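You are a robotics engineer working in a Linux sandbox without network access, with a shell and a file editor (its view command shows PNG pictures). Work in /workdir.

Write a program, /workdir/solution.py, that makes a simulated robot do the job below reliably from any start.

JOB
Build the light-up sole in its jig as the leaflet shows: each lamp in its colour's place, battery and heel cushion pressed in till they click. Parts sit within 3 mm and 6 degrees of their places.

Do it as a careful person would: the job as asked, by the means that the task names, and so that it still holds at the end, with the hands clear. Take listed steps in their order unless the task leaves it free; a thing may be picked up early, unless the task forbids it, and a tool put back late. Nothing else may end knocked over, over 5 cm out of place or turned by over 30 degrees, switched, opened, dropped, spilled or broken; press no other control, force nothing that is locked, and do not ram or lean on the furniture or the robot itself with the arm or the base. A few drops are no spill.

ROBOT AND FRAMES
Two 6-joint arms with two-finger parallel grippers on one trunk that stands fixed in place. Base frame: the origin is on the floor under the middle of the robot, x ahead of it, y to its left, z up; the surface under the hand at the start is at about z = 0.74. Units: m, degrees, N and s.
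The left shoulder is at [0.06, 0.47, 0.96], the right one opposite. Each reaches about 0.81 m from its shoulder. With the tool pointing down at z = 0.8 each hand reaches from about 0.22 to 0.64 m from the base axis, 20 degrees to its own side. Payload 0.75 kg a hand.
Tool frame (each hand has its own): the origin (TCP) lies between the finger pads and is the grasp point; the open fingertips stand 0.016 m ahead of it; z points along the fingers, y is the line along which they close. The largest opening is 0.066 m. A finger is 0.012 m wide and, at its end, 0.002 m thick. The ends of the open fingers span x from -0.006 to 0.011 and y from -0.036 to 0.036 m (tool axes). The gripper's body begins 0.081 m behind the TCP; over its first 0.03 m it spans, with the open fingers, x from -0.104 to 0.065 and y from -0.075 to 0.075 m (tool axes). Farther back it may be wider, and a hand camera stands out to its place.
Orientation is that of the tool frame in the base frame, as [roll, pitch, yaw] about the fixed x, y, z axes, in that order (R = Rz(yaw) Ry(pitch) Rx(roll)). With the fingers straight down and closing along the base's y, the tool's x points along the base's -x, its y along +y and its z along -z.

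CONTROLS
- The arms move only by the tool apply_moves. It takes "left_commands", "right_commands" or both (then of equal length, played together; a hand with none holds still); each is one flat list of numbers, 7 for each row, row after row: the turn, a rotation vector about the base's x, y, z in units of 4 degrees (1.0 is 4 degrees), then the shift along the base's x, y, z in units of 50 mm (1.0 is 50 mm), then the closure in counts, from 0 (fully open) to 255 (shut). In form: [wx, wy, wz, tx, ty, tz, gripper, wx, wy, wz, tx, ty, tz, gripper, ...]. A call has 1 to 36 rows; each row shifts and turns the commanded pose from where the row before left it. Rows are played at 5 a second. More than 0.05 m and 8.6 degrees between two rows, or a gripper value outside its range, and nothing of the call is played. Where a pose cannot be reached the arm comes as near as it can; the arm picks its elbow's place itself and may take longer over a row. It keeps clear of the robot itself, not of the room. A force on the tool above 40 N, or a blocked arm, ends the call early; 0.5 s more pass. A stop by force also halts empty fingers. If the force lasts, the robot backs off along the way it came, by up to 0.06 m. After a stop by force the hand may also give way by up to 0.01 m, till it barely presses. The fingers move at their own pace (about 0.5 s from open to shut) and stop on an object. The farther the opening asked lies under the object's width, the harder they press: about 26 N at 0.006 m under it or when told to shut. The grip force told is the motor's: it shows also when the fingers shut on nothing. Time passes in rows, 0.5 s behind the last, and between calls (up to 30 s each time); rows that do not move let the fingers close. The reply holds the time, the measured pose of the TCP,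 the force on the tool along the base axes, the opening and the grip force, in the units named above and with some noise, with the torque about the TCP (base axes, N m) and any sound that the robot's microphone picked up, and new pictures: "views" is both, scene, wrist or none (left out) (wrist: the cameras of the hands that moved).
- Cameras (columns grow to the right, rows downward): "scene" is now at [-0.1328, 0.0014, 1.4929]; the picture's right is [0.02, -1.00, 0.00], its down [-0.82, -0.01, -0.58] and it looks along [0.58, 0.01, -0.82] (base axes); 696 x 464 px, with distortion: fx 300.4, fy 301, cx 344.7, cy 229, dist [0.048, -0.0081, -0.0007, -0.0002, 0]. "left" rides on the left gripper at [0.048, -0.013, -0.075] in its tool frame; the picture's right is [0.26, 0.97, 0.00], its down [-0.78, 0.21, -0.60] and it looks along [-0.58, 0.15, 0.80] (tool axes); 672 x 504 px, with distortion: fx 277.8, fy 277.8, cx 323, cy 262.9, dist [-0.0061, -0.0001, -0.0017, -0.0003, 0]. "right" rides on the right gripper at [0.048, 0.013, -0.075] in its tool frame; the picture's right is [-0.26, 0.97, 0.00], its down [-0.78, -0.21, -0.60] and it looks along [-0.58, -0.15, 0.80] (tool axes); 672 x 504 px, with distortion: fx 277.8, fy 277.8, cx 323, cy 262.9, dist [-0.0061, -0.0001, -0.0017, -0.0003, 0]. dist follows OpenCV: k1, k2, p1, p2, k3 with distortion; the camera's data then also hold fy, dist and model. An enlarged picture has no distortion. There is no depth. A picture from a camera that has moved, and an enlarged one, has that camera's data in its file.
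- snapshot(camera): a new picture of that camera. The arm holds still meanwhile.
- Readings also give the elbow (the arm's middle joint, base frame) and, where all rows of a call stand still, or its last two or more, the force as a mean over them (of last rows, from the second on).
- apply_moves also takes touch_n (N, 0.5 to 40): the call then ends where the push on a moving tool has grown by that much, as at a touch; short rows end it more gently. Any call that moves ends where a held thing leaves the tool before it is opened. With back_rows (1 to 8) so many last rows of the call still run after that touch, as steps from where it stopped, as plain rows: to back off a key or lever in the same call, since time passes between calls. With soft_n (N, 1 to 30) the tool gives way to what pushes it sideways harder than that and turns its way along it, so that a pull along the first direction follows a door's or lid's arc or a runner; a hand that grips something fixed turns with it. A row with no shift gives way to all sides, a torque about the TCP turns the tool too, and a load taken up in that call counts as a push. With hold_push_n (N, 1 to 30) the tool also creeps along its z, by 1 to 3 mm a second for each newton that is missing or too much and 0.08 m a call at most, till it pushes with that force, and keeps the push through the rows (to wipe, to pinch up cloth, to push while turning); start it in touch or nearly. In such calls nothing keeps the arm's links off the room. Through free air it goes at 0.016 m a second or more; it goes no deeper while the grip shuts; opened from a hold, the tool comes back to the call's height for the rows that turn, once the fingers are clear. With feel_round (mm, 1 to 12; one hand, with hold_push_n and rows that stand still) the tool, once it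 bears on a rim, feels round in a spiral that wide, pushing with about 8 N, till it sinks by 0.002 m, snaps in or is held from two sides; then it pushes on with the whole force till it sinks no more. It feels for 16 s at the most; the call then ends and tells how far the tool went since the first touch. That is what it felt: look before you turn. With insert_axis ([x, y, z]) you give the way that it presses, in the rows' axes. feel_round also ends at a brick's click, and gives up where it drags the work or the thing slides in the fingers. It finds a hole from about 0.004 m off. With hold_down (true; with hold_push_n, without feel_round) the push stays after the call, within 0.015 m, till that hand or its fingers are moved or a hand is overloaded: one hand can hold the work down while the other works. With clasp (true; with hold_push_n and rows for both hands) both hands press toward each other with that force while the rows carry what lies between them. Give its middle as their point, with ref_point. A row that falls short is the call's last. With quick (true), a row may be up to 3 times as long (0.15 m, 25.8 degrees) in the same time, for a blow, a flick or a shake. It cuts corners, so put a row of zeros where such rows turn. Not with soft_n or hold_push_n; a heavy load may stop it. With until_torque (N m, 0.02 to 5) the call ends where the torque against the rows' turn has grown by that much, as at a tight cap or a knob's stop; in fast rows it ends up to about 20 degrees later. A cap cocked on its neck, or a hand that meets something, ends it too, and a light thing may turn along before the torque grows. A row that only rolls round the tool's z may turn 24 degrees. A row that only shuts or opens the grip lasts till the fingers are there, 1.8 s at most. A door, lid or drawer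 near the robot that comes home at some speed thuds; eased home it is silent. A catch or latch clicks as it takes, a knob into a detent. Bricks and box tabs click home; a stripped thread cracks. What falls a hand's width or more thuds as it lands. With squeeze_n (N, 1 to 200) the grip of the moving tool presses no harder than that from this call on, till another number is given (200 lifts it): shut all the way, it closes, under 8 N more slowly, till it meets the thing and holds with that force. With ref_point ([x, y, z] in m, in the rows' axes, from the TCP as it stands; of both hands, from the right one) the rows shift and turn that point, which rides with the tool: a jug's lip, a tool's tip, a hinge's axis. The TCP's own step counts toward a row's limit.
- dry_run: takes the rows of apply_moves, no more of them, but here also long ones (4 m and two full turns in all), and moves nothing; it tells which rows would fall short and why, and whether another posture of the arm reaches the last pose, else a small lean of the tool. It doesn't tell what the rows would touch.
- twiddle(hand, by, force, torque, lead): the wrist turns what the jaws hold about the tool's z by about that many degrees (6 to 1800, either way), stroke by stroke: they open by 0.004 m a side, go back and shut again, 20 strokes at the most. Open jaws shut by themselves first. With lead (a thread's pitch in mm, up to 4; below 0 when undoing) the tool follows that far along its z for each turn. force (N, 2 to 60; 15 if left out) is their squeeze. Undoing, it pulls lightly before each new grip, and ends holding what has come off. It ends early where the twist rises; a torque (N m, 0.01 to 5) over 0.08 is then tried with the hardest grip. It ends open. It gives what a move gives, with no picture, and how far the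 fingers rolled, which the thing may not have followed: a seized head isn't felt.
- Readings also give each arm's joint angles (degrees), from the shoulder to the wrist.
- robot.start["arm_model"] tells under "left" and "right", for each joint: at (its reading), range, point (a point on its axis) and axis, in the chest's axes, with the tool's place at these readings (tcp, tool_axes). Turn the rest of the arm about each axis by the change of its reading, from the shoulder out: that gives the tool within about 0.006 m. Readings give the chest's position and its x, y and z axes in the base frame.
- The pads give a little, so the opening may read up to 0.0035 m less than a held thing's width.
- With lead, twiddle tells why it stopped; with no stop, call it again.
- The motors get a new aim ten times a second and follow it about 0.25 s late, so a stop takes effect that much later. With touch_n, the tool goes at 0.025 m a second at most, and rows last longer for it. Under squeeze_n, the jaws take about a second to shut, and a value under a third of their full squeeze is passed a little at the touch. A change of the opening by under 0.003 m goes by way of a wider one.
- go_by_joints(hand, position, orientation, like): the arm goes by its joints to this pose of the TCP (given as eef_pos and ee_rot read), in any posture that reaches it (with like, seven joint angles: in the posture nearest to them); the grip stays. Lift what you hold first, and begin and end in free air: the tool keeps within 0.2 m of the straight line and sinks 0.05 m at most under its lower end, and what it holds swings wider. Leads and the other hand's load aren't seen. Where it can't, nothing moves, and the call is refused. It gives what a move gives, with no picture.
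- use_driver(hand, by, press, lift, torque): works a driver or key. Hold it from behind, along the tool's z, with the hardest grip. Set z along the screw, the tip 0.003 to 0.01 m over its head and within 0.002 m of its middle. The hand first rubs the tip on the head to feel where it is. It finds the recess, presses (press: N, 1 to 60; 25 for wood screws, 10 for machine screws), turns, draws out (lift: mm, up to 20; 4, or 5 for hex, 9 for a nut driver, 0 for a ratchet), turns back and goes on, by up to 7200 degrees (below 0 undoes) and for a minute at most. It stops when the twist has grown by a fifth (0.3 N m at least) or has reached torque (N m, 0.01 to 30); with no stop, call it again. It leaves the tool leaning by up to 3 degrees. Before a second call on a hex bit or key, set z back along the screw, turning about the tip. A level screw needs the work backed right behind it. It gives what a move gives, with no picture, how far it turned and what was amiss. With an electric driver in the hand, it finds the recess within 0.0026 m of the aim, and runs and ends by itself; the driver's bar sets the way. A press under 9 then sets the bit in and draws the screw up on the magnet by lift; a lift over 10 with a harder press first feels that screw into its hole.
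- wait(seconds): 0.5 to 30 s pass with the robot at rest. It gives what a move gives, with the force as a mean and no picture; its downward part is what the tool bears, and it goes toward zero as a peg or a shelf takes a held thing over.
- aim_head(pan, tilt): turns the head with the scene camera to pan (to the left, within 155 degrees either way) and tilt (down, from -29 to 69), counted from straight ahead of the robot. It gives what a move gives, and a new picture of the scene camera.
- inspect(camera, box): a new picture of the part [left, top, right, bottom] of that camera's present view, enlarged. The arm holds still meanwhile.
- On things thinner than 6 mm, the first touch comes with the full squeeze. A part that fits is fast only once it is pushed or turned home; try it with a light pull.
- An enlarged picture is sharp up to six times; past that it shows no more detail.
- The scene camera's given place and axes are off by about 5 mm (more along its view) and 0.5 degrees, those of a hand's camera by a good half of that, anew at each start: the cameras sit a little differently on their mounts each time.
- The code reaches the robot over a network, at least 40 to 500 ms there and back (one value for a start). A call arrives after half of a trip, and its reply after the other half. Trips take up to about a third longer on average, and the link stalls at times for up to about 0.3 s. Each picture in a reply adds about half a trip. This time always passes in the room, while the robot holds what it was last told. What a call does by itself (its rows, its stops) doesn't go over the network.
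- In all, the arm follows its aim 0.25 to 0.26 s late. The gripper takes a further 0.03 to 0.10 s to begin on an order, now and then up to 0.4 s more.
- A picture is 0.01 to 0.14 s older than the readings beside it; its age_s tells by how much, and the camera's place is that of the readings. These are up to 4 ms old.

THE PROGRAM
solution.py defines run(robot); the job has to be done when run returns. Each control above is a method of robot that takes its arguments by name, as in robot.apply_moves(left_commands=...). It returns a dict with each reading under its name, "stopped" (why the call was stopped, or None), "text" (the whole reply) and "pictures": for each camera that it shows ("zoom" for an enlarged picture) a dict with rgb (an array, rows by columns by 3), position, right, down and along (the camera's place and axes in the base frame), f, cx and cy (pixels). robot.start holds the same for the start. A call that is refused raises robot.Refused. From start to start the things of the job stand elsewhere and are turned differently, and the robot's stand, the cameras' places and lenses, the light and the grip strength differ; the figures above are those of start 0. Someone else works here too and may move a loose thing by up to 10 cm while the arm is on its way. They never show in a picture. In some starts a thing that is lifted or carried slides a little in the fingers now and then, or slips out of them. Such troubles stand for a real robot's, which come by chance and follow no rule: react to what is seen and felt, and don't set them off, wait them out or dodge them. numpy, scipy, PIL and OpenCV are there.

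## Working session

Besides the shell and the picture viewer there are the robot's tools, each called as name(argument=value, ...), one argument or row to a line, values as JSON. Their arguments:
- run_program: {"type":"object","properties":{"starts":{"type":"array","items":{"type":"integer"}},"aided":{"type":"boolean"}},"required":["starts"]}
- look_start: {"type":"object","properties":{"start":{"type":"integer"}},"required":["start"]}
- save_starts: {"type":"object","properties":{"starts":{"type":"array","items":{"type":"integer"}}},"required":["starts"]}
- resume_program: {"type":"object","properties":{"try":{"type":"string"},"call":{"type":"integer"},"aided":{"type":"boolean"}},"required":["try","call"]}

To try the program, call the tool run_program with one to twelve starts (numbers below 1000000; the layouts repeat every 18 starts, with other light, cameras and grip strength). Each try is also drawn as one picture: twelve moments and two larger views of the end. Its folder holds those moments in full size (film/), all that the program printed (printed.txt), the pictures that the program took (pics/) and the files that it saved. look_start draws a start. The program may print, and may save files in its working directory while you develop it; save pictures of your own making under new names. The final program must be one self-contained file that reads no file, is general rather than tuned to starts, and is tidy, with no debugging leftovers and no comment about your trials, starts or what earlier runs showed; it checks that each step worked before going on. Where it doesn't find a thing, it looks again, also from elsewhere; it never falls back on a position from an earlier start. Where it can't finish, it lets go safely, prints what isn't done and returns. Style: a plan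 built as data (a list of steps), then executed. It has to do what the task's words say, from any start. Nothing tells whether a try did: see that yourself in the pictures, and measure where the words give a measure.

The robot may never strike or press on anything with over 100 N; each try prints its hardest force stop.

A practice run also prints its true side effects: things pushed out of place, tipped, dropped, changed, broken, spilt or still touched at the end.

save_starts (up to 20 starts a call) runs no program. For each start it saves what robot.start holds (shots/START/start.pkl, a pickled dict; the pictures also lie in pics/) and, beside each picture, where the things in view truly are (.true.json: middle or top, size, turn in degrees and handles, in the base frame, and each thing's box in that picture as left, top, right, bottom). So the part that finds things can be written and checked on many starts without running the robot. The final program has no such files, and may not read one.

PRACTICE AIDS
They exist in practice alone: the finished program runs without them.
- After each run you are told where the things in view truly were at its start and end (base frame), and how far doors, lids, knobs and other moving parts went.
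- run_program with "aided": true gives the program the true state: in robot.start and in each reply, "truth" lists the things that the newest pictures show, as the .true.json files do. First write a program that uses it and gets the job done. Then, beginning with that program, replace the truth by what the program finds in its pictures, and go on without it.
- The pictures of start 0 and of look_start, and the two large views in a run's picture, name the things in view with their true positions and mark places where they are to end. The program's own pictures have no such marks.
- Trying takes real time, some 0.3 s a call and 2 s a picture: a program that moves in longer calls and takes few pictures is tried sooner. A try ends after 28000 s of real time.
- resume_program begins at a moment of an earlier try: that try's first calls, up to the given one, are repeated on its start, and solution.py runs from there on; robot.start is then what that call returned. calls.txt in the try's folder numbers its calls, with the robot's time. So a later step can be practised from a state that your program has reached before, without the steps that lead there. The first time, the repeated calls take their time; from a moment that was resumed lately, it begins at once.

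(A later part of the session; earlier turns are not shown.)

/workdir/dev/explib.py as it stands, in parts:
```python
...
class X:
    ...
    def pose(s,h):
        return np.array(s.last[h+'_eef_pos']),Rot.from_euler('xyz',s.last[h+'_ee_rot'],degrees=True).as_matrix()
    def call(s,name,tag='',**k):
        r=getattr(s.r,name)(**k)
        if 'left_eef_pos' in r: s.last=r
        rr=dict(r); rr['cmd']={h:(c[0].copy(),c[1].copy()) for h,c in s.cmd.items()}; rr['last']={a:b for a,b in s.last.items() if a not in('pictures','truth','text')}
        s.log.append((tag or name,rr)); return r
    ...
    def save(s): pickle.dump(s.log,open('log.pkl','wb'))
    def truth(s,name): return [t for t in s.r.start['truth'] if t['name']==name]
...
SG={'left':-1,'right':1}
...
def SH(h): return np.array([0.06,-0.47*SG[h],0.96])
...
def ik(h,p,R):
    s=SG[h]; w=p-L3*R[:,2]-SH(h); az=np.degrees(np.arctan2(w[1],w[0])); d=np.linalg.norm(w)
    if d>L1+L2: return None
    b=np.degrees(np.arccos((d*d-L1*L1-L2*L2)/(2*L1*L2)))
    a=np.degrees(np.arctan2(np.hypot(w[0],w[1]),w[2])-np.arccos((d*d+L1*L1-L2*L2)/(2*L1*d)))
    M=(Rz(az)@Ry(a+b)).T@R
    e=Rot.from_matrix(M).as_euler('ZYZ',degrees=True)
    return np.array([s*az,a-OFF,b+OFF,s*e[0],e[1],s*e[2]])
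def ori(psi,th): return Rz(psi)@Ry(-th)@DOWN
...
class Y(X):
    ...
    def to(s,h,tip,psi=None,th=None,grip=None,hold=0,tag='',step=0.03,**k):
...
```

```bash
cd /workdir; cat > dev/mont.py <<'EOF'
import sys
from PIL import Image, ImageDraw
def mont(fs,cols,out='/tmp/a.png',w=None):
    ims=[Image.open(f).convert('RGB') if isinstance(f,str) else Image.fromarray(f) for f in fs]
    if w: ims=[i.resize((w,int(i.height*w/i.width)),Image.LANCZOS) for i in ims]
    cw=max(i.width for i in ims); ch=max(i.height for i in ims)
    W=Image.new('RGB',(cw*cols,ch*((len(ims)+cols-1)//cols)))
    for k,i in enumerate(ims):
        W.paste(i,((k%cols)*cw,(k//cols)*ch))
        if isinstance(fs[k],str): ImageDraw.Draw(W).text(((k%cols)*cw+2,(k//cols)*ch+2),fs[k].split('/')[-1],fill=(255,255,0))
    W.save(out)
if __name__=='__main__': mont(sys.argv[3:],int(sys.argv[1]),w=int(sys.argv[2]) or None)
EOF
cd runs/007_start15/pics; ls *.png | tr '\n' ' '; python3 /workdir/dev/mont.py 3 500 $(ls *.png | sed -n '4,15p')
```

```text
000_left.png 000_right.png 000_scene.png 004_left.png 005_zoom.png 006_left.png 007_zoom.png 009_left.png 010_zoom.png 011_left.png 012_zoom.png 014_left.png 015_left.png 016_left.png 018_left.png 019_left.png 022_left.png 023_zoom.png 024_left.png 026_zoom.png 027_left.png 028_zoom.png 029_left.png 031_zoom.png 032_left.png 033_zoom.png 034_left.png 036_zoom.png 037_left.png 038_zoom.png 039_left.png 041_zoom.png 042_left.png 043_zoom.png 044_left.png 046_zoom.png 047_left.png 048_zoom.png 049_left.png 051_zoom.png 
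```

View /tmp/a.png

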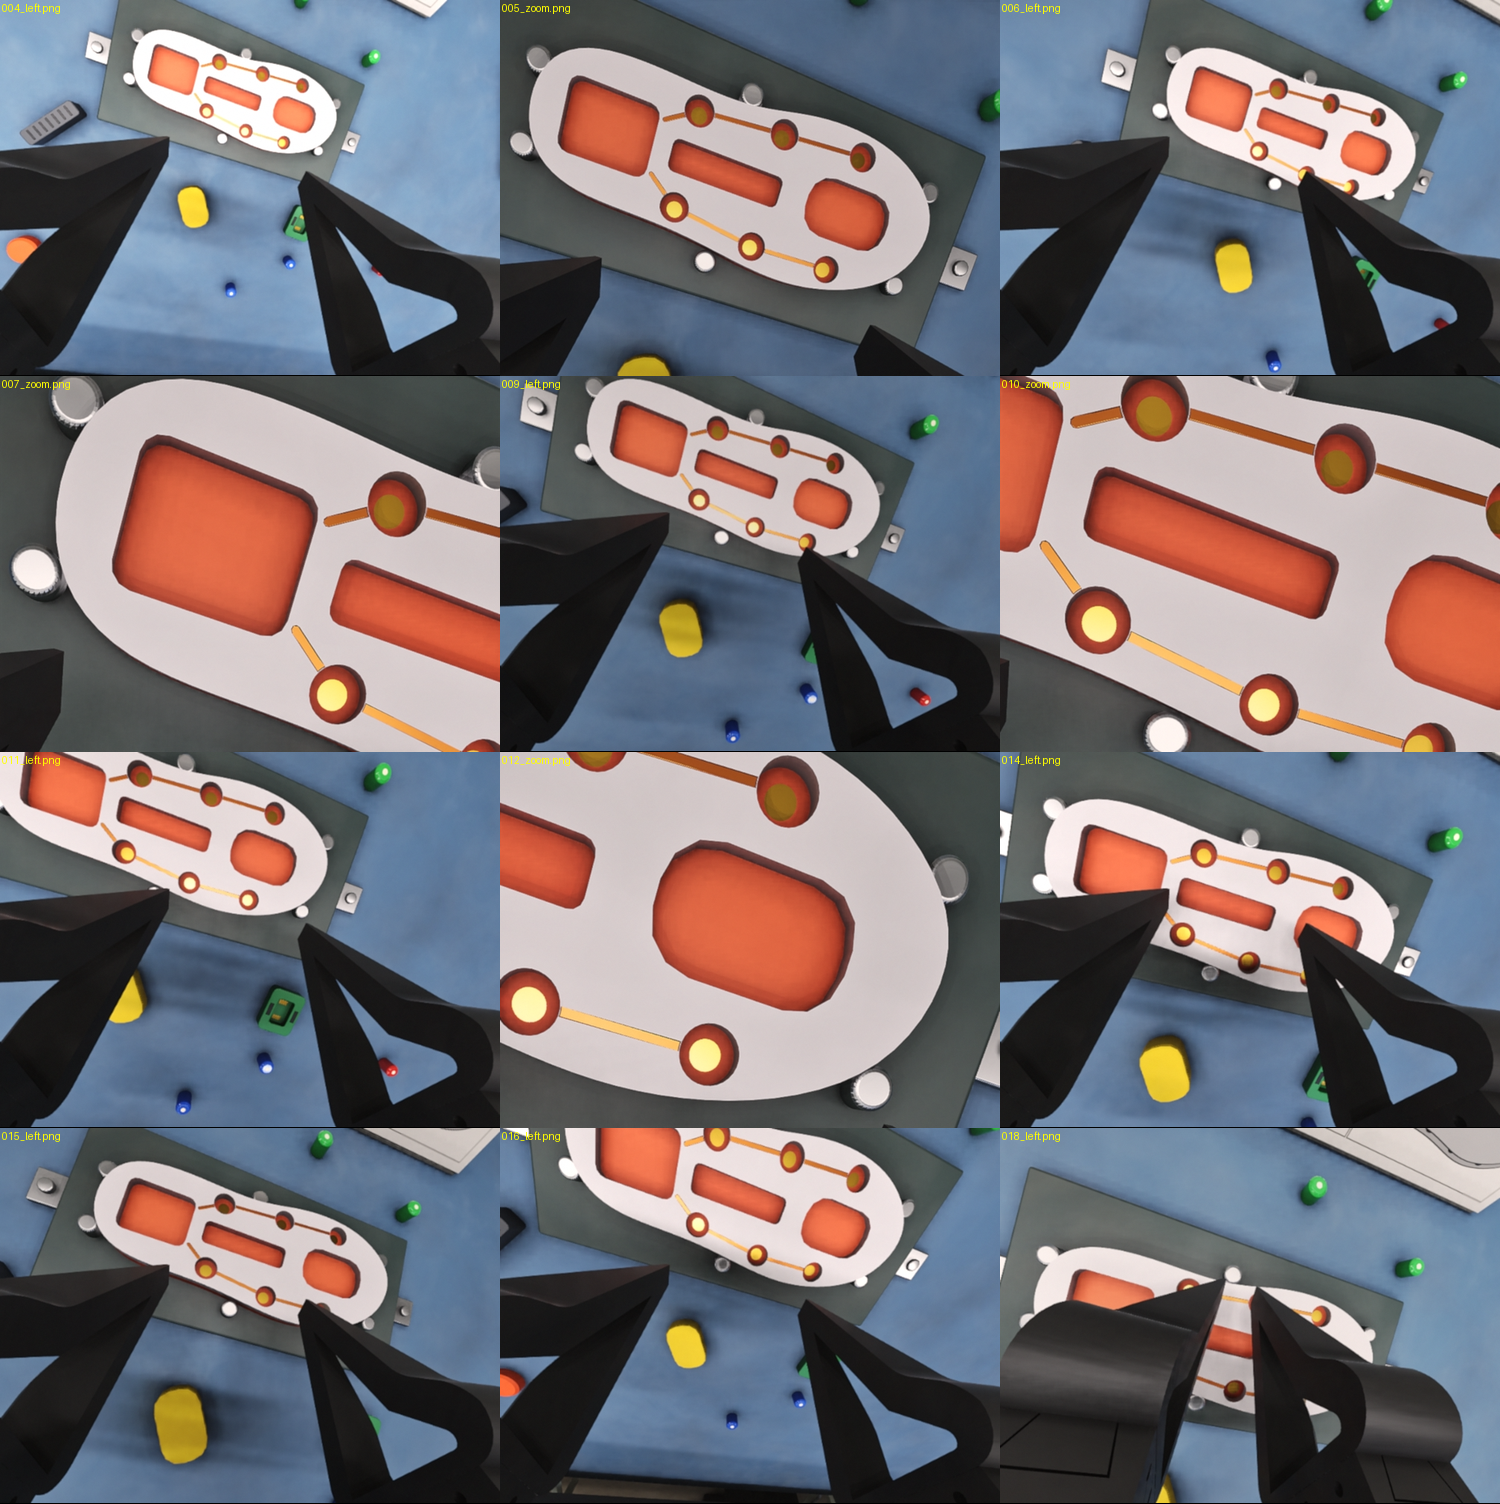

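```bash
cd /workdir/runs/007_start15/pics; python3 /workdir/dev/mont.py 4 370 023_zoom.png 026_zoom.png 028_zoom.png 031_zoom.png 033_zoom.png 036_zoom.png 038_zoom.png 041_zoom.png 043_zoom.png 046_zoom.png 048_zoom.png 051_zoom.png
```

```text
(no output)
```

View /tmp/a.png

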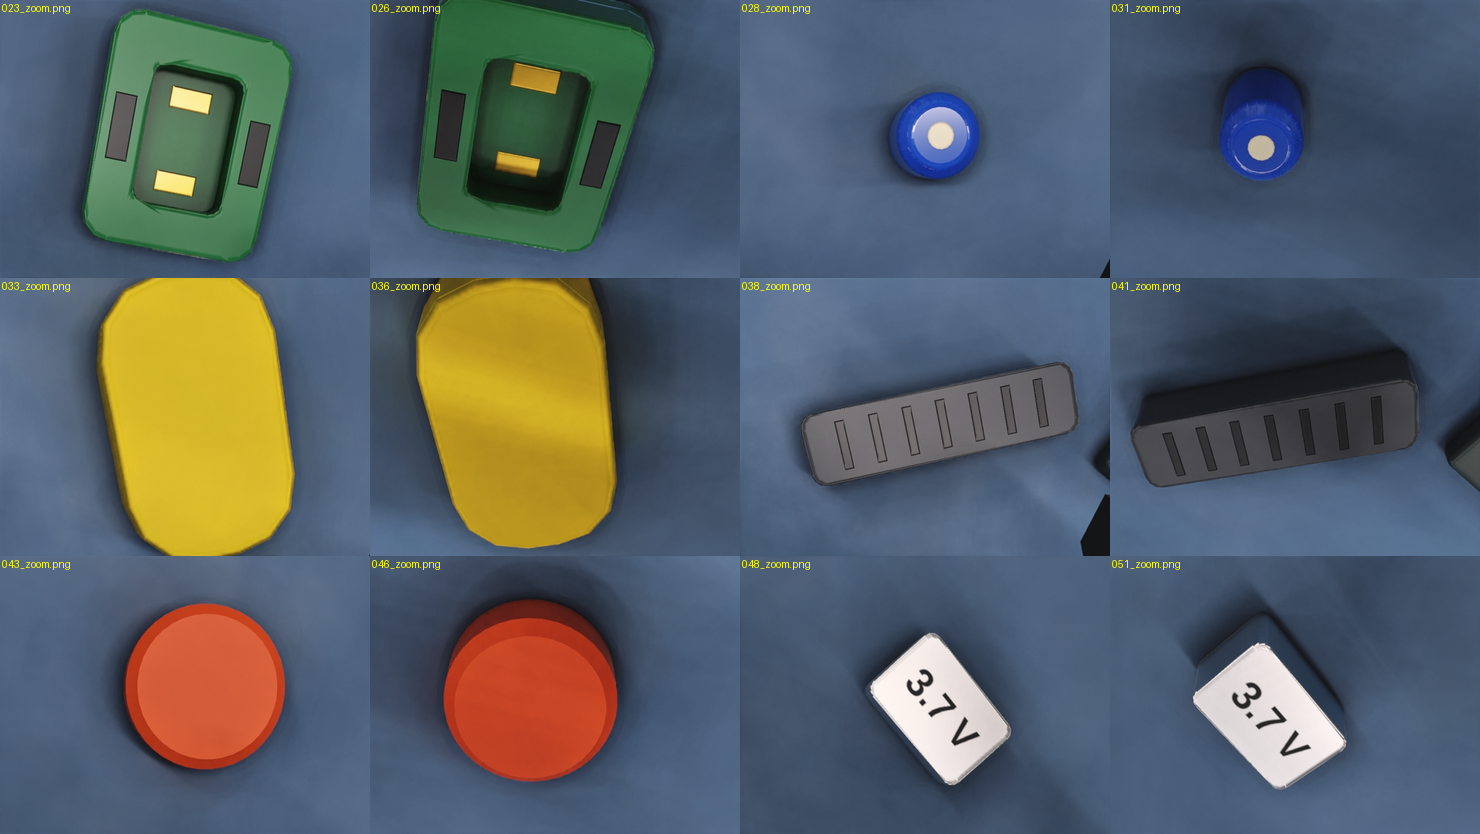

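```bash
cd /workdir; cat > dev/vis0.py <<'EOF'
import numpy as np, cv2, pickle
from scipy.spatial.transform import Rotation as Rot
class Cam:
    def __init__(s,p):
        s.p=np.array(p['position'],float); M=np.array([p['right'],p['down'],p['along']],float)
        U,_,V=np.linalg.svd(M); s.R=(U@V).T   # camera->world
        s.f=p['f']; s.fy=p.get('fy',p['f']); s.cx=p['cx']; s.cy=p['cy']; s.k=np.array(p.get('dist',np.zeros(5)),float); s.rgb=p['rgb']
    def pc(s,c):
        x=c[...,0]/c[...,2]; y=c[...,1]/c[...,2]; r=x*x+y*y; k=s.k; g=1+r*(k[0]+r*(k[1]+r*k[4]))
        return np.stack([s.cx+s.f*(x*g+2*k[2]*x*y+k[3]*(r+2*x*x)),s.cy+s.fy*(y*g+k[2]*(r+2*y*y)+2*k[3]*x*y)],-1)
    def proj(s,X): return s.pc((np.asarray(X)-s.p)@s.R)
    def ray(s,uv):
        uv=np.asarray(uv,float).reshape(-1,1,2)
        n=cv2.undistortPoints(uv,np.array([[s.f,0,s.cx],[0,s.fy,s.cy],[0,0,1]]),s.k)[:,0]
        return np.c_[n,np.ones(len(n))]@s.R.T
    def hit(s,uv,z):
        d=s.ray(uv); return s.p+d*((z-s.p[2])/d[:,2])[:,None]
def rectify(c,o,z,hw,hh,res):
    # sole frame: u=-y, v=+x
    U,V=np.meshgrid(np.arange(-hw,hw,res),-np.arange(-hh,hh,res))
    X=np.stack([o[0]+V,o[1]-U,np.full_like(U,z)],-1); uv=c.proj(X).astype(np.float32)
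    return cv2.remap(c.rgb,uv[...,0],uv[...,1],cv2.INTER_CUBIC)
EOF
cat > /tmp/t.py <<'EOF'
import sys; sys.path.insert(0,'/workdir/dev')
from vis0 import *; from mont import mont
ims=[]
for s,o in ((1,(0.555,0.03)),(2,(0.555,0.13)),(4,(0.555,-0.02))):
    d=pickle.load(open(f'/workdir/runs/004_start{s}/survey.pkl','rb'))
    im=rectify(Cam(d['jig']),o,0.762,0.15,0.07,0.0002).copy()
    for k in range(-14,15): cv2.line(im,(750+k*50,0),(750+k*50,12 if k else 700),(255,255,0),1)
    for k in range(-6,7): cv2.line(im,(0,350+k*50),(12 if k else 1500,350+k*50),(255,255,0),1)
    ims.append(im)
mont(ims[:2],1)
EOF
python3 /tmp/t.py
```

```text
(no output)
```

View /tmp/a.png

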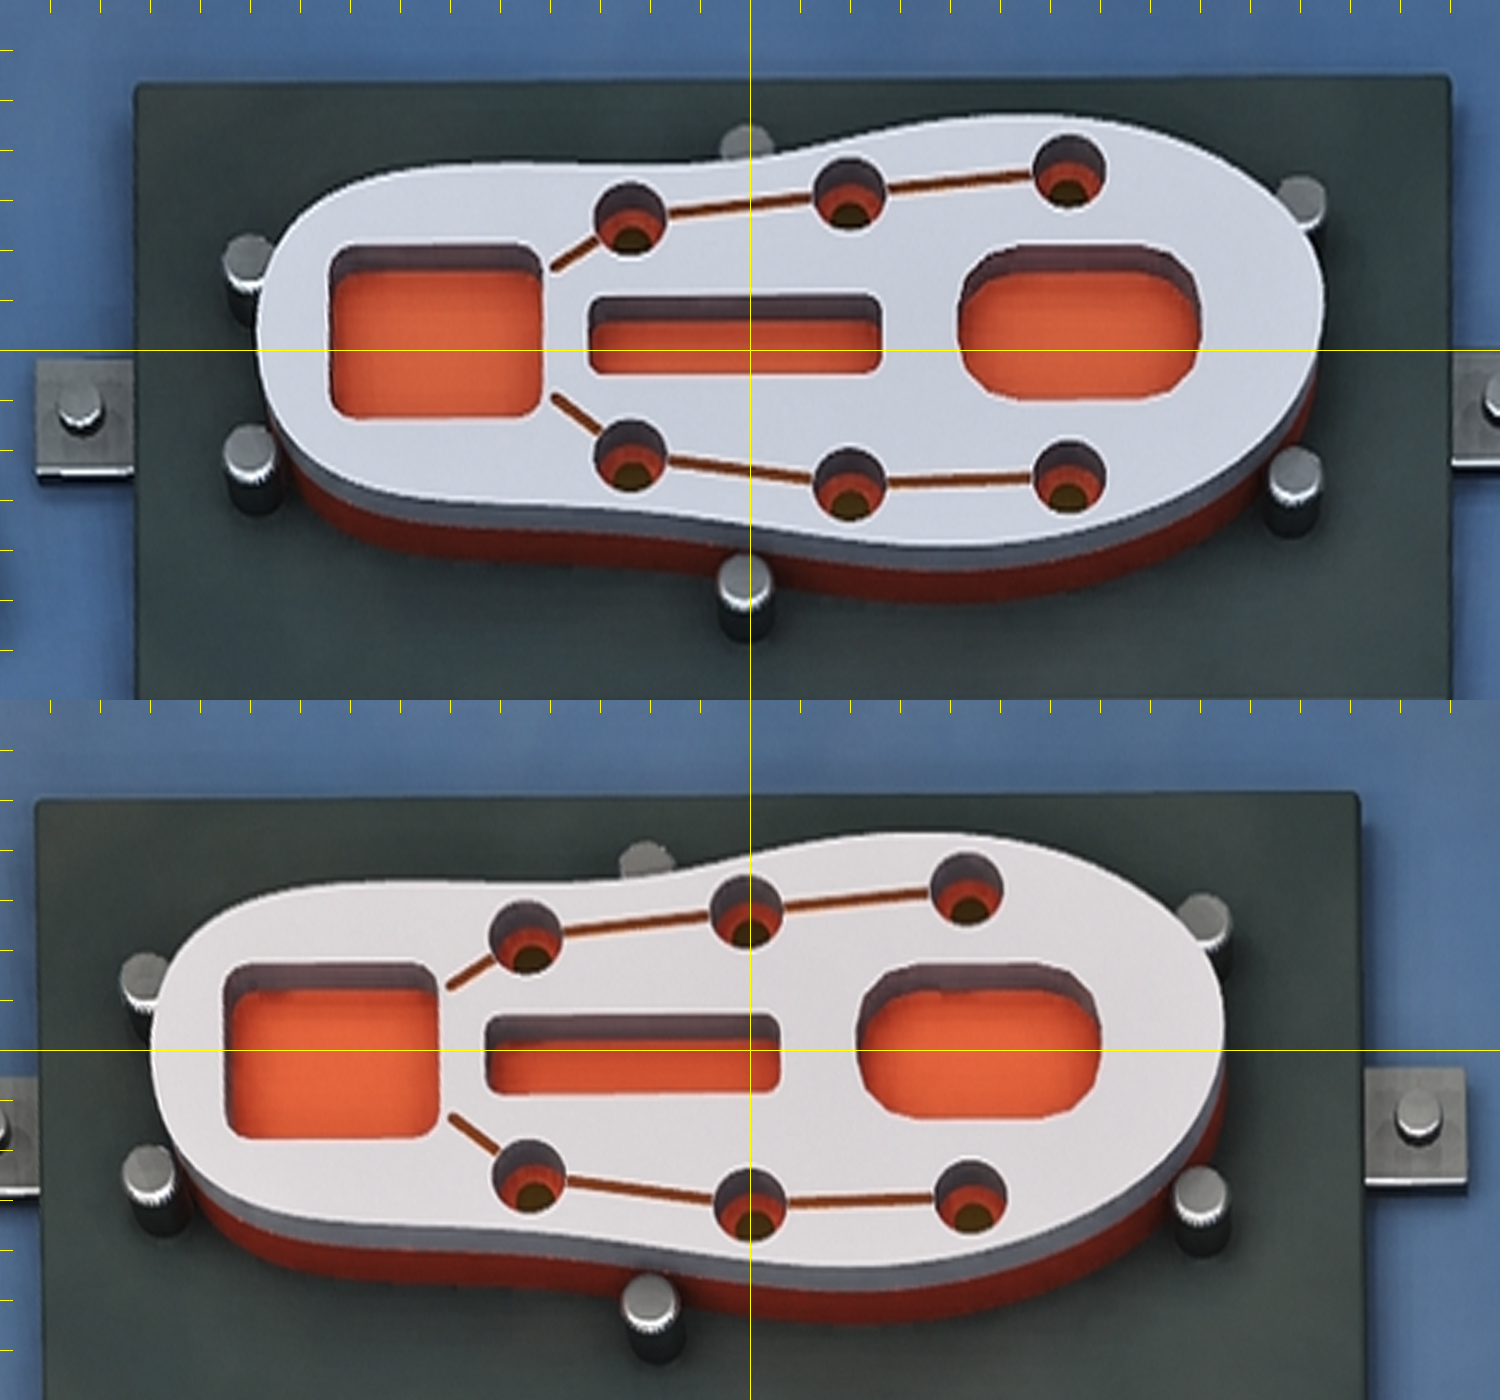

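```bash
cd /workdir; cat >> dev/vis0.py <<'EOF'
from scipy.ndimage import gaussian_filter1d
def rrect(l,w,r,seg=3):
    P=[]
    for k,(sx,sy) in enumerate(((1,1),(-1,1),(-1,-1),(1,-1))):
        for a in np.radians(90*k+np.linspace(0,90,seg+1)):
            P.append([sx*(l/2-r)+r*np.cos(a),sy*(w/2-r)+r*np.sin(a)])
    return np.array(P)
def along(P,counts):
    Q=np.roll(P,-1,0); pts=[];tan=[]
    for a,b,n in zip(P,Q,counts):
        for t in (np.arange(n)+.5)/n: pts.append(a+(b-a)*t); tan.append((b-a)/np.linalg.norm(b-a))
    return np.array(pts),np.array(tan)
def search(img,uv,n,half,sig=1.0):
    s=np.arange(-half-3,half+3.01,0.5); t=np.c_[-n[:,1],n[:,0]]; prof=0
    for k in (-1,0,1):
        g=(uv[:,None]+k*t[:,None]+s[None,:,None]*n[:,None]).astype(np.float32)
        prof=prof+cv2.remap(img,g[...,0],g[...,1],cv2.INTER_CUBIC,borderMode=cv2.BORDER_REPLICATE)/3
    g=-gaussian_filter1d(prof,sig*2,axis=1,order=1,mode='nearest')*2
    sc=g*np.exp(-0.5*(s/half)**2); sc[:,:6]=-1;sc[:,-6:]=-1
    i=sc.argmax(1); r=np.arange(len(i))
    for _ in range(3): i=np.clip(i+np.sign(np.maximum(g[r,i+1]-g[r,i],0)-np.maximum(g[r,i-1]-g[r,i],0)).astype(int),5,len(s)-6)
    a,b,c=g[r,i-1],g[r,i],g[r,i+1]
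    d=s[i]+0.25*np.clip((a-c)/np.minimum(a-2*b+c,-1e-9),-2,2)
    return d,b,prof[r,i-5],prof[r,i+5]
EOF
cat > dev/ba_sole.py <<'EOF'
import sys; sys.path.insert(0,'/workdir/dev')
from vis0 import *; from mont import mont
from scipy.optimize import least_squares
import copy
# initial outline from scene zoom
d=pickle.load(open('/workdir/runs/004_start1/survey.pkl','rb'))
im=rectify(Cam(d['jig']),(0.555,0.03),0.762,0.15,0.07,0.0002)
m=(im.min(2)>175).astype(np.uint8); m=cv2.morphologyEx(m,cv2.MORPH_OPEN,np.ones((9,9)))
m=cv2.morphologyEx(m,cv2.MORPH_CLOSE,np.ones((21,21)))
c=max(cv2.findContours(m,cv2.RETR_EXTERNAL,cv2.CHAIN_APPROX_NONE)[0],key=len)[:,0].astype(float)
c=np.c_[(c[:,0]-791)*.2,(330-c[:,1])*.2]
K=12
def basis(t): return np.stack([np.ones_like(t)]+[f(k*t) for k in range(1,K+1) for f in (np.cos,np.sin)],1)
t=np.arctan2(c[:,1]/43,c[:,0]/107); r=np.hypot(c[:,1]/43,c[:,0]/107)
co=np.linalg.lstsq(basis(t),r,rcond=None)[0]
m0=np.r_[-71,-.1,42.8,35,5, -11.2,-.9,58.8,16,3, 57.8,1.8,48.8,31,13, -32.2,22.4,11.7,27.4,55.6,31.8,-32.2,-25,11.7,-30.8,55.6,-29.2,14.8,co*50]
T=np.linspace(0,2*np.pi,240,endpoint=False)
def outl(m,t): r=basis(t)@m[28:]/50; return np.c_[107*r*np.cos(t),43*r*np.sin(t)]
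def model(m):
    P=[];Tn=[]
    for k in range(3):
        cu,cv,l,w,r=m[5*k:5*k+5]; poly=rrect(l,w,r)+[cu,cv]
        p0=rrect(*m0[5*k+2:5*k+5]); cnt=np.maximum(1,np.round(np.linalg.norm(np.roll(p0,-1,0)-p0,axis=1)/2)).astype(int)
        p,t=along(poly,cnt); P.append(p);Tn.append(-t)
    a=np.linspace(0,2*np.pi,24,endpoint=False)
    for k in range(6):
        P.append(m[15+2*k:17+2*k]+m[27]/2*np.c_[np.cos(a),np.sin(a)]);Tn.append(np.c_[np.sin(a),-np.cos(a)])
    p=outl(m,T); t=outl(m,T+1e-3)-p; P.append(p);Tn.append(t/np.linalg.norm(t,axis=1)[:,None])
    return np.vstack(P),np.vstack(Tn)
def W(P,o): return np.c_[o[0]+P[:,1]*1e-3,o[1]-P[:,0]*1e-3,np.full(len(P),0.762)]
def moved(c,x):
    d=copy.copy(c); d.p=c.p+x[:3]*1e-3; d.R=Rot.from_rotvec(x[3:6],degrees=True).as_matrix()@c.R; return d
def obs(c,o,m,half):
    P,Tn=model(m); uv=c.proj(W(P,o)); t=c.proj(W(P+Tn*.01,o))-uv; t/=np.linalg.norm(t,axis=1)[:,None]
    n=np.c_[-t[:,1],t[:,0]]
    img=c.rgb.min(2).astype(np.float32); H,Wd=img.shape
    d,s,a,b=search(img,uv,n,half)
    ok=(uv[:,0]>8)&(uv[:,0]<Wd-8)&(uv[:,1]>8)&(uv[:,1]<H-8)&(s>8)&(a>130)
    return ok,uv+d[:,None]*n,n
def fit(c,o,m,halves):
    x=np.zeros(6); Pw=W(model(m)[0],o)
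    for half in halves:
        ok,e,n=obs(moved(c,x),o,m,half)
        r=least_squares(lambda x:np.r_[((moved(c,x).proj(Pw[ok])-e[ok])*n[ok]).sum(1),x*0.02],x,loss='cauchy',f_scale=half/6); x=r.x
    return x,np.median(abs(r.fun)),ok.sum()
def coarse(c,o,m):
    P=model(m)[0]; res=1.0
    tpl=np.zeros((100,230),np.uint8); f=lambda p:np.round(np.c_[p[:,0]+115,50-p[:,1]]).astype(np.int32)
    cv2.fillPoly(tpl,[f(outl(m,T))],255)
    for k in range(3): cv2.fillPoly(tpl,[f(rrect(*m[5*k+2:5*k+5])+m[5*k:5*k+2])],0)
    im=(rectify(c,o,0.762,0.145,0.08,0.001).min(2)>160).astype(np.float32)
    s=cv2.matchTemplate(im,tpl.astype(np.float32)/255-0.5,cv2.TM_CCORR); y,x=np.unravel_index(s.argmax(),s.shape)
    return np.array([-(30-y),(x-30),0,0,0,0.])
if __name__=='__main__':
    L=pickle.load(open('/workdir/runs/007_start15/log.pkl','rb')); o=(0.555,0.23); V=[]
    for tag,r in L:
        if tag=='jig' and r['last']['left_opening']>0.06:
            c=Cam(r['pictures']['left']); x0=coarse(c,o,m0); x,e,n=fit(moved(c,x0),o,m0,(12,10,8,6,5,4,3,3)); x+=x0; V.append([c,o,x,r])
        elif tag=='zjig':
            c=Cam(r['pictures']['zoom']); x0=V[-1][2]; x,e,n=fit(moved(c,x0),o,m0,(8,6,4,3,3)); x=x+x0; V.append([c,o,x,r])
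        else: continue
        print(tag,np.round(x,1),round(e,2),n)
    for s,oy in ((1,.03),(2,.13),(3,.03),(4,-.02),(5,-.07),(6,.13)):
        c=Cam(pickle.load(open(f'/workdir/runs/004_start{s}/survey.pkl','rb'))['jig']); o=(0.555,oy)
        x0=coarse(c,o,m0); x,e,n=fit(moved(c,x0),o,m0,(6,4,3,3)); V.append([c,o,x+x0,None]); print('scene',np.round(x+x0,1),round(e,2),n)
    m=m0.copy(); nh=sum(v[3] is not None for v in V); V=V[:nh]
    for it in range(3):
        O=[obs(moved(c,x),o,m,3) for c,o,x,_ in V]
        def res(z):
            mm=z[:len(m)]; P=model(mm)[0]; out=[]
            for k,((c,o,_,_),(ok,e,n)) in enumerate(zip(V,O)):
                x=z[len(m)+6*k:len(m)+6*k+6]; out.append(((moved(c,x).proj(W(P[ok],o))-e[ok])*n[ok]).sum(1))
            ol=outl(mm,T)
            out.append(30*np.array([np.ptp(ol[:,0])-214,ol[:,0].max()+ol[:,0].min(),ol[:,1].max()+ol[:,1].min()]))
            return np.concatenate(out)
        r=least_squares(res,np.r_[m,np.concatenate([v[2] for v in V])],loss='cauchy',f_scale=0.2,max_nfev=25); m=r.x[:len(m)]
        for k,v in enumerate(V): v[2]=r.x[len(m)+6*k:len(m)+6*k+6]
        print(np.median(abs(r.fun)))
    print(np.round(m[:15].reshape(3,5),2),np.round(m[15:28],2),np.ptp(outl(m,T),axis=0))
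    for c,o,x,r in V:
        d=moved(c,x); tcp=np.array(r['last']['left_eef_pos']); t2=d.p+d.R@c.R.T@(tcp-c.p)
        print('f',c.f,'cam',np.round(x,2),'tcp err',np.round((t2-tcp)*1e3,1),r['last']['left_joint angles'])
    np.save('/workdir/dev/sole_m.npy',m)
EOF
time python3 dev/ba_sole.py
```

```text
jig [ 3.9  6.5 -2.7 -3.5  1.5  3.7] 0.3 588
zjig [ 3.3  6.9 -3.  -3.5  1.3  3.7] 0.4 578
jig [ 0.7  7.9 -3.  -3.4  0.5  4.1] 0.32 549
zjig [ 1.6  8.9 -3.  -3.6  0.7  3.9] 0.49 267
jig [ 1.6  7.5 -2.4 -3.3  0.9  4.1] 0.33 556
zjig [ 2.1 10.5 -2.5 -4.2  1.   3.7] 0.65 268
jig [ 2.2  7.1 -3.  -3.2  1.2  3.9] 0.32 499
zjig [ 0.2  7.1 -3.9 -3.2  0.3  3.9] 0.49 251
jig [ 1.   8.2 -2.8 -3.3  0.5  4. ] 0.43 466
jig [ 1.9  9.5 -3.2 -3.3  1.3  4.1] 0.33 549
jig [-1.   5.4 -2.3 -2.9  0.   3.9] 0.32 466
scene [1.1 7.  2.  0.  0.3 0.1] 0.18 580
scene [10.3  2.6  4.2 -0.6  0.6 -0.6] 0.2 580
scene [10.3 -2.  -0.3 -0.3  0.2  0. ] 0.23 582
scene [12.8 -0.4 -3.  -0.9 -0.4  0.1] 0.2 578
scene [-0.6  3.4  2.6 -0.6 -0.3  0.4] 0.22 578
scene [ 3.4  0.8  4.8 -0.1  0.4 -0. ] 0.21 581
0.09010587479868558
0.08434171635354958
0.08547209386780504
[[-67.4    0.42  42.71  34.72   5.38]
 [ -7.5   -0.55  58.73  15.78   3.42]
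 [ 61.45   1.46  48.77  30.77  12.39]] [-28.46  22.61  15.49  27.38  59.48  31.67 -28.49 -24.61  15.48 -30.68
  59.44 -29.41  14.52] [213.9999998   86.24296743]
f 277.8 cam [ 1.71  3.82 -2.53 -3.62  0.96  3.29] tcp err [ 1.  -2.3 -1.5] [36.0, 18.1, 0.0, 101.7, -25.1, 41.4, -127.8]
f 546.5 cam [ 1.32  4.3  -2.76 -3.69  0.81  3.28] tcp err [ 0.9 -1.9 -1.7] [36.0, 18.1, 0.0, 101.7, -25.1, 41.4, -127.8]
f 277.8 cam [ 0.63  4.78 -2.61 -3.42  0.28  3.72] tcp err [ 1.1 -1.  -1.7] [28.5, 24.2, 0.0, 107.2, -30.1, 27.3, -127.3]
f 847.0 cam [ 1.58  5.85 -2.37 -3.7   0.57  3.67] tcp err [ 1.6 -0.4 -1.3] [28.5, 24.2, 0.0, 107.2, -30.1, 27.3, -127.3]
f 277.8 cam [ 0.81  4.54 -2.19 -3.45  0.59  3.65] tcp err [ 0.8 -1.3 -1.2] [34.4, 28.1, 0.0, 101.2, -30.5, 31.9, -122.4]
f 846.7 cam [ 1.25  5.83 -2.2  -3.82  0.72  3.66] tcp err [ 1.1 -0.6 -1.1] [34.4, 28.1, 0.0, 101.2, -30.5, 31.9, -122.4]
f 277.8 cam [ 1.21  4.33 -2.51 -3.52  0.89  3.5 ] tcp err [ 0.7 -1.7 -1.5] [39.5, 32.6, 0.0, 92.9, -30.0, 37.3, -119.5]
f 846.7 cam [ 0.46  5.59 -3.05 -3.87  0.61  3.38] tcp err [ 0.4 -0.9 -2. ] [39.5, 32.6, 0.0, 92.9, -30.0, 37.3, -119.5]
f 277.8 cam [ 0.97  4.79 -2.43 -3.45  0.38  3.64] tcp err [ 1.3 -1.1 -1.5] [31.6, 36.3, 0.0, 92.6, -29.0, 31.5, -126.3]
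f 277.8 cam [ 1.29  6.66 -3.14 -3.38  0.97  3.64] tcp err [ 0.6  2.4 -2.7] [38.3, 29.4, 0.0, 112.0, -83.7, 26.1, -67.7]
f 277.8 cam [ 0.22  2.65 -1.93 -3.19  0.4   3.6 ] tcp err [ 0.6 -4.1 -0.9] [30.0, 34.3, 0.0, 84.7, -6.4, 53.5, -146.5]
real	0m30.733s
user	0m41.174s
sys	0m0.276s
```

```bash
cd /workdir; cat > dev/e4.py <<'EOF'
def run(robot):
    x=Y(robot); rng=np.random.default_rng(1)
    o=np.array(x.truth('outsole')[0]['centre'])
    x.to('right',[0.25,-0.5,1.0]); x.to('left',[0.25,0.5,1.0])
    for h in ('left','right'):
        s=SG[h]; cp=np.array([0.048,0.013*s,-0.075]); CR=np.array([[-0.26*s,0.97,0],[-0.78,-0.21*s,-0.6],[-0.58,-0.15*s,0.8]])
        P=[]
        while len(P)<22:
            tip=np.array([rng.uniform(.3,.62),rng.uniform(-.4,.4),rng.uniform(.80,.88)]); d=tip-SH(h); az=np.degrees(np.arctan2(d[1],d[0]))
            psi=az+rng.uniform(-175,175); th=rng.uniform(-42,42); R=ori(psi,th); p=tip-0.016*R[:,2]; q=ik(h,p,R)
            if q is None or q[1]>66 or q[2]<28 or abs(q[5])>165 or q[4]<30 or q[4]>115 or abs(q[5]-s*(az-psi))>100: continue
            c=CR@(R.T@(o-p)-cp)
            if c[2]<0.05 or np.linalg.norm(c)>0.33: continue
            u,v=323+277.8*c[0]/c[2],263+277.8*c[1]/c[2]
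            if not(170<u<500 and 70<v<170): continue
            P.append((psi,th,tip,u,v,c[2]))
        P.sort(key=lambda a:a[0])
        for psi,th,tip,u,v,dz in P:
            R0=x.cmd[h][1]; t0=x.cmd[h][0]+0.016*R0[:,2]
            r=x.to(h,tip,psi,th,hold=2,tag='mv')
            if 'out of reach' in r['text'] or r['stopped']:
                x.cmd[h]=x.pose(h); x.to(h,[0.35,-0.3*s,0.9]); x.cmd[h]=x.pose(h); x.to(h,tip,psi,th,hold=2,tag='mv')
            w=min(336,277.8*0.15/dz); u=np.clip(u,w,672-w); v=np.clip(v,w*.75,504-w*.75)
            x.call('inspect',camera=h,box=[int(u-w),int(v-w*.75),int(u+w),int(v+w*.75)],tag='cal '+h)
        x.to(h,[0.3,-0.4*s,0.95],th=0); x.to(h,[0.25,-0.5*s,1.0],0,0)
    h='left'; tip=o+[0,0.03,0.05]
    x.to(h,[0.4,0.3,0.9],-180,-30); x.to(h,tip,-180,-35)
    x.save()
    for ax in range(3):
        for k in [1,2,3,4,5,6,7,8,7,6,5,4,3,2,1,0,-1,-2,-3,-4,-5,-6,-7,-8,-7,-6,-5,-4,-3,-2,-1,0]:
            d=np.zeros(3); d[ax]=k*0.002
            x.to(h,tip+d,tag='fr')
    for i in range(5): x.call('wait',seconds=2,tag='fr')
    x.save()
EOF
cat dev/explib.py dev/e4.py > solution.py
```

```text
(no output)
```

run_program(
  starts=[1,21],
  aided=true,
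)

```text
start 1: the program ran to its end; ended at 251 s after 197 calls; force stops 0; side effects: none; picture: runs/008_start1/film.png
truly, at the start (base frame, m): flasher module middle [0.522, 0.222, 0.745], turned 109.0 degrees; sole stiffener middle [0.641, 0.236, 0.747], turned 179.0 degrees; forefoot pad middle [0.492, 0.312, 0.747], turned -132.0 degrees; lamp capsule middle [0.619, -0.251, 0.747], turned -71.0 degrees; lamp capsule middle [0.395, 0.023, 0.747], turned 58.0 degrees; lamp capsule middle [0.647, -0.204, 0.747], turned 80.0 degrees; lamp capsule middle [0.535, -0.27, 0.747], turned 128.0 degrees; lamp capsule middle [0.576, -0.165, 0.747], turned 132.0 degrees; lamp capsule middle [0.475, -0.055, 0.747], turned 158.0 degrees; midsole middle [0.371, -0.213, 0.748], turned 112.0 degrees; flasher battery middle [0.563, 0.382, 0.745], turned -112.0 degrees; heel cushion middle [0.762, 0.32, 0.745], turned 173.0 degrees; outsole middle [0.555, 0.03, 0.755], turned -90.0 degrees
truly, at the end (base frame, m): flasher module middle [0.522, 0.222, 0.745], turned 109.0 degrees; sole stiffener middle [0.641, 0.236, 0.747], turned 179.0 degrees; forefoot pad middle [0.492, 0.312, 0.747], turned -132.0 degrees; lamp capsule middle [0.395, 0.023, 0.747], turned 58.0 degrees; lamp capsule middle [0.535, -0.27, 0.747], turned 128.0 degrees; lamp capsule middle [0.475, -0.055, 0.747], turned 158.0 degrees; midsole middle [0.371, -0.213, 0.748], turned 112.0 degrees; heel cushion middle [0.762, 0.32, 0.745], turned 173.0 degrees; outsole middle [0.555, 0.03, 0.755], turned -90.0 degrees; leaflet middle [0.807, 0.016, 0.873], turned -91.0 degrees
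UNREACH mv 9 12 None
UNREACH mv 10 12 None
UNREACH  14 16 [ 2.44571116e+01 -1.03563035e+01  1.23323170e+02 -1.17598582e-01
  6.41105450e+01 -1.77877312e+02]
UNREACH  15 16 [ 2.06005885e+01 -1.40967590e+01  1.25215151e+02  4.92550654e-02
  6.74200489e+01  1.78199183e+02]
STOP  None ['right hand out of reach, approached as far as the arm can: row 14 (row 14: joint 6 at its end (1 is at the shoulder); short by 0.011 m and 1.0 degrees)']
UNREACH  1 26 [  15.52888485  -18.29668985  126.90824755    0.           71.3884423
 -179.07022348]

start 21: the program ran to its end; ended at 245 s after 197 calls; force stops 0; side effects: none; picture: runs/008_start21/film.png
truly, at the start (base frame, m): flasher module middle [0.421, 0.102, 0.745], turned 93.0 degrees; sole stiffener middle [0.321, 0.323, 0.747], turned 24.0 degrees; forefoot pad middle [0.474, 0.218, 0.747], turned -115.0 degrees; lamp capsule middle [0.356, -0.269, 0.747], turned -108.0 degrees; lamp capsule middle [0.447, -0.206, 0.747], turned -166.0 degrees; lamp capsule middle [0.337, -0.081, 0.747], turned -168.0 degrees; lamp capsule middle [0.478, -0.171, 0.747], turned -153.0 degrees; lamp capsule middle [0.366, -0.232, 0.747], turned -45.0 degrees; midsole middle [0.582, -0.268, 0.748], turned -107.0 degrees; flasher battery middle [0.388, 0.339, 0.745], turned -71.0 degrees; heel cushion middle [0.636, 0.217, 0.745], turned -136.0 degrees; outsole middle [0.555, 0.03, 0.755], turned -90.0 degrees
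truly, at the end (base frame, m): flasher module middle [0.421, 0.102, 0.745], turned 93.0 degrees; sole stiffener middle [0.321, 0.323, 0.747], turned 24.0 degrees; forefoot pad middle [0.474, 0.218, 0.747], turned -115.0 degrees; lamp capsule middle [0.356, -0.269, 0.747], turned -108.0 degrees; lamp capsule middle [0.447, -0.206, 0.747], turned -166.0 degrees; lamp capsule middle [0.337, -0.081, 0.747], turned -168.0 degrees; lamp capsule middle [0.478, -0.171, 0.747], turned -153.0 degrees; lamp capsule middle [0.366, -0.232, 0.747], turned -45.0 degrees; midsole middle [0.582, -0.268, 0.748], turned -107.0 degrees; flasher battery middle [0.388, 0.339, 0.745], turned -71.0 degrees; heel cushion middle [0.636, 0.217, 0.745], turned -136.0 degrees; outsole middle [0.555, 0.03, 0.755], turned -90.0 degrees; leaflet middle [0.807, 0.092, 0.873], turned -92.0 degrees
UNREACH mv 9 12 None
UNREACH mv 10 12 None
UNREACH  14 16 [ 2.44571116e+01 -1.03563035e+01  1.23323170e+02 -1.17598582e-01
  6.41105450e+01 -1.77877312e+02]
UNREACH  15 16 [ 2.06005885e+01 -1.40967590e+01  1.25215151e+02  4.92550654e-02
  6.74200489e+01  1.78199183e+02]
STOP  None ['right hand out of reach, approached as far as the arm can: row 14 (row 14: joint 6 at its end (1 is at the shoulder); short by 0.011 m and 1.0 degrees)']
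UNREACH  1 26 [  15.52888485  -18.29668985  126.90824755    0.           71.3884423
 -179.07022348]
```

```bash
cd /workdir; cat > /tmp/fr.py <<'EOF'
import sys; sys.path.insert(0,'/workdir/dev')
from explib import *
try:
    import matplotlib; matplotlib.use('Agg'); import matplotlib.pyplot as plt
except Exception as e: print('no mpl'); plt=None
L=pickle.load(open('/workdir/runs/008_start1/log.pkl','rb'))
QC=[];QM=[];F=[]
for t,r in L:
    if t=='fr':
        l=r['last']; QC.append(ik('left',*r['cmd']['left'])); QM.append(ik('left',np.array(l['left_eef_pos']),Rot.from_euler('xyz',l['left_ee_rot'],degrees=True).as_matrix())); F.append(np.r_[(np.array(l['left_eef_pos'])-r['cmd']['left'][0])*1e3,l['left_force'],l['left_torque']])
QC=np.array(QC);QM=np.array(QM);F=np.array(F)
np.set_printoptions(precision=2,suppress=True,linewidth=200)
print(QC[0])
for i in list(range(0,32,2))+list(range(64,101,2)): print(i,QC[i]-QC[-1],QM[i]-QC[i],F[i,:6])
pickle.dump((QC,QM,F),open('/tmp/fr.pkl','wb'))
EOF
python3 /tmp/fr.py
```

```text
no mpl
[  47.7    52.96   58.73  -34.45   48.59 -113.6 ]
0 [-0.15  0.32 -0.63  0.2   0.18 -0.39] [-0.12  0.04 -0.79  1.59  1.91 -2.29] [ -2.12   2.6    0.79 -14.5   16.1    1.7 ]
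2 [-0.46  0.96 -1.91  0.61  0.55 -1.18] [-0.01  0.01 -0.66  1.47  1.89 -2.07] [ -3.12   2.1    0.39 -15.7   15.7    1.3 ]
4 [-0.76  1.63 -3.24  1.03  0.94 -1.98] [-0.06  0.03 -0.6   1.47  1.95 -2.08] [ -3.12   2.9   -0.21 -15.3   15.6    1.4 ]
6 [-1.06  2.32 -4.61  1.44  1.35 -2.78] [-0.03 -0.07 -0.57  1.34  1.99 -1.98] [ -3.12   2.8    0.79 -15.2   16.5    1.9 ]
8 [-1.06  2.32 -4.61  1.44  1.35 -2.78] [-0.2   0.44 -1.54  1.55  2.35 -2.37] [-0.62  2.8   0.59 -2.9   2.2   2.4 ]
10 [-0.76  1.63 -3.24  1.03  0.94 -1.98] [-0.3   1.07 -1.9   1.76  2.55 -2.4 ] [ -0.42   4.    -4.61   9.   -10.3    1.  ]
12 [-0.46  0.96 -1.91  0.61  0.55 -1.18] [-0.28  1.66 -1.46  1.44  2.2  -1.87] [ -1.82   5.8  -13.01  12.5  -13.7   -3.5 ]
14 [-0.15  0.32 -0.63  0.2   0.18 -0.39] [-0.25  2.34 -1.61  1.34  2.28 -1.81] [ -2.62   6.7  -19.41  14.6  -16.1   -5.  ]
16 [ 0.15 -0.31  0.62 -0.2  -0.17  0.39] [-0.28  2.47 -1.46  1.48  2.14 -1.92] [ -3.12   7.2  -21.61  15.5  -16.2   -4.9 ]
18 [ 0.46 -0.92  1.83 -0.6  -0.5   1.17] [-0.3   2.41 -1.45  1.56  2.15 -2.01] [ -2.92   7.3  -21.01  14.7  -17.4   -4.6 ]
20 [ 0.78 -1.51  3.   -1.   -0.81  1.94] [-0.34  2.43 -1.58  1.6   2.35 -2.04] [ -2.42   7.8  -20.51  13.9  -16.    -6.  ]
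22 [ 1.09 -2.09  4.15 -1.39 -1.1   2.71] [-0.27  2.44 -1.52  1.48  2.28 -1.87] [ -2.72   7.3  -20.61  14.2  -16.3   -5.4 ]
24 [ 1.09 -2.09  4.15 -1.39 -1.1   2.71] [-0.17  2.04 -0.71  1.3   1.89 -1.67] [ -4.62   7.7  -20.61  -0.1    0.8   -3.9 ]
26 [ 0.78 -1.51  3.   -1.   -0.81  1.94] [-0.08  1.46 -0.62  1.34  1.82 -1.72] [ -4.62   5.8  -15.11  -6.6    7.6   -4.  ]
28 [ 0.46 -0.92  1.83 -0.6  -0.5   1.17] [-0.03  0.87 -0.7   1.33  1.91 -1.77] [-3.82  4.1  -8.41 -9.6  10.8  -0.9 ]
30 [ 0.15 -0.31  0.62 -0.2  -0.17  0.39] [-0.04  0.28 -0.39  1.21  1.81 -1.55] [ -3.42   4.    -3.71 -12.    12.7    0.9 ]
64 [ 0.   -0.19 -0.04  0.11  0.19 -0.17] [-0.08  2.48 -1.27  1.29  1.85 -1.7 ] [ -4.42   5.5  -22.51  10.7  -12.3   -6.2 ]
66 [ 0.   -0.56 -0.13  0.34  0.56 -0.52] [-0.07  2.56 -1.2   1.12  1.87 -1.6 ] [ -4.52   5.9  -23.51   5.8   -6.    -6.5 ]
68 [ 0.   -0.92 -0.23  0.57  0.95 -0.86] [-0.09  2.56 -1.28  1.22  2.02 -1.62] [ -4.52   6.   -23.41   5.5   -6.6   -6.2 ]
70 [ 0.   -1.28 -0.34  0.79  1.34 -1.21] [-0.07  2.42 -0.96  1.06  1.76 -1.42] [ -4.72   5.9  -23.31   6.5   -6.7   -6.3 ]
72 [ 0.   -1.28 -0.34  0.79  1.34 -1.21] [-0.09  2.26 -1.09  1.19  1.99 -1.65] [ -4.42   5.9  -21.11   6.9   -7.3   -4.9 ]
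74 [ 0.   -0.92 -0.23  0.57  0.95 -0.86] [-0.08  1.82 -1.11  1.36  2.25 -1.77] [ -4.32   5.7  -16.61   7.1   -7.8   -2.3 ]
76 [ 0.   -0.56 -0.13  0.34  0.56 -0.52] [-0.1   1.44 -1.31  1.4   2.42 -1.88] [ -3.22   5.   -11.51   4.6   -5.3   -0.3 ]
78 [ 0.   -0.19 -0.04  0.11  0.19 -0.17] [-0.13  1.09 -1.43  1.46  2.18 -1.97] [ -1.82   3.4   -6.81   9.6  -10.1   -0.9 ]
80 [ 0.    0.19  0.04 -0.11 -0.18  0.17] [-0.12  0.68 -1.42  1.39  2.26 -1.84] [-1.12  3.   -2.41  4.   -4.6   2.2 ]
82 [ 0.    0.57  0.1  -0.34 -0.55  0.51] [-0.11  0.27 -1.18  1.39  2.11 -1.82] [-1.02  2.5   0.79  3.8  -4.2   3.1 ]
84 [ 0.    0.96  0.14 -0.57 -0.91  0.85] [-0.12  0.   -1.19  1.45  2.25 -1.9 ] [-0.72  2.4   3.59 -2.6   2.    4.1 ]
86 [ 0.    1.36  0.18 -0.8  -1.26  1.19] [-0.11 -0.07 -1.36  1.53  2.32 -1.89] [-0.22  1.8   5.29  3.2  -3.9   2.7 ]
88 [ 0.    1.36  0.18 -0.8  -1.26  1.19] [-0.14  0.   -0.88  1.33  1.75 -1.72] [-0.62  2.3   2.29  4.4  -5.4   2.7 ]
90 [ 0.    0.96  0.14 -0.57 -0.91  0.85] [-0.13  0.48 -0.96  1.22  1.73 -1.55] [-1.12  2.9  -2.31 -3.8   3.    0.2 ]
92 [ 0.    0.57  0.1  -0.34 -0.55  0.51] [-0.12  0.93 -0.99  1.28  1.85 -1.66] [-2.22  3.9  -7.31 -7.    8.8  -0.4 ]
94 [ 0.    0.19  0.04 -0.11 -0.18  0.17] [-0.12  1.26 -0.91  1.18  1.83 -1.5 ] [ -2.82   4.8  -11.21  -2.4    3.4   -2.  ]
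96 [0. 0. 0. 0. 0. 0.] [-0.14  1.4  -0.93  1.2   1.8  -1.57] [ -2.92   5.   -12.61   1.9   -1.6   -2.6 ]
98 [0. 0. 0. 0. 0. 0.] [-0.12  1.34 -0.96  1.15  1.81 -1.47] [ -2.72   4.7  -11.71   1.1   -1.2   -2.  ]
100 [0. 0. 0. 0. 0. 0.] [-0.13  1.31 -1.04  1.2   1.9  -1.55] [ -2.62   4.6  -11.01   1.1   -2.6   -1.7 ]
```

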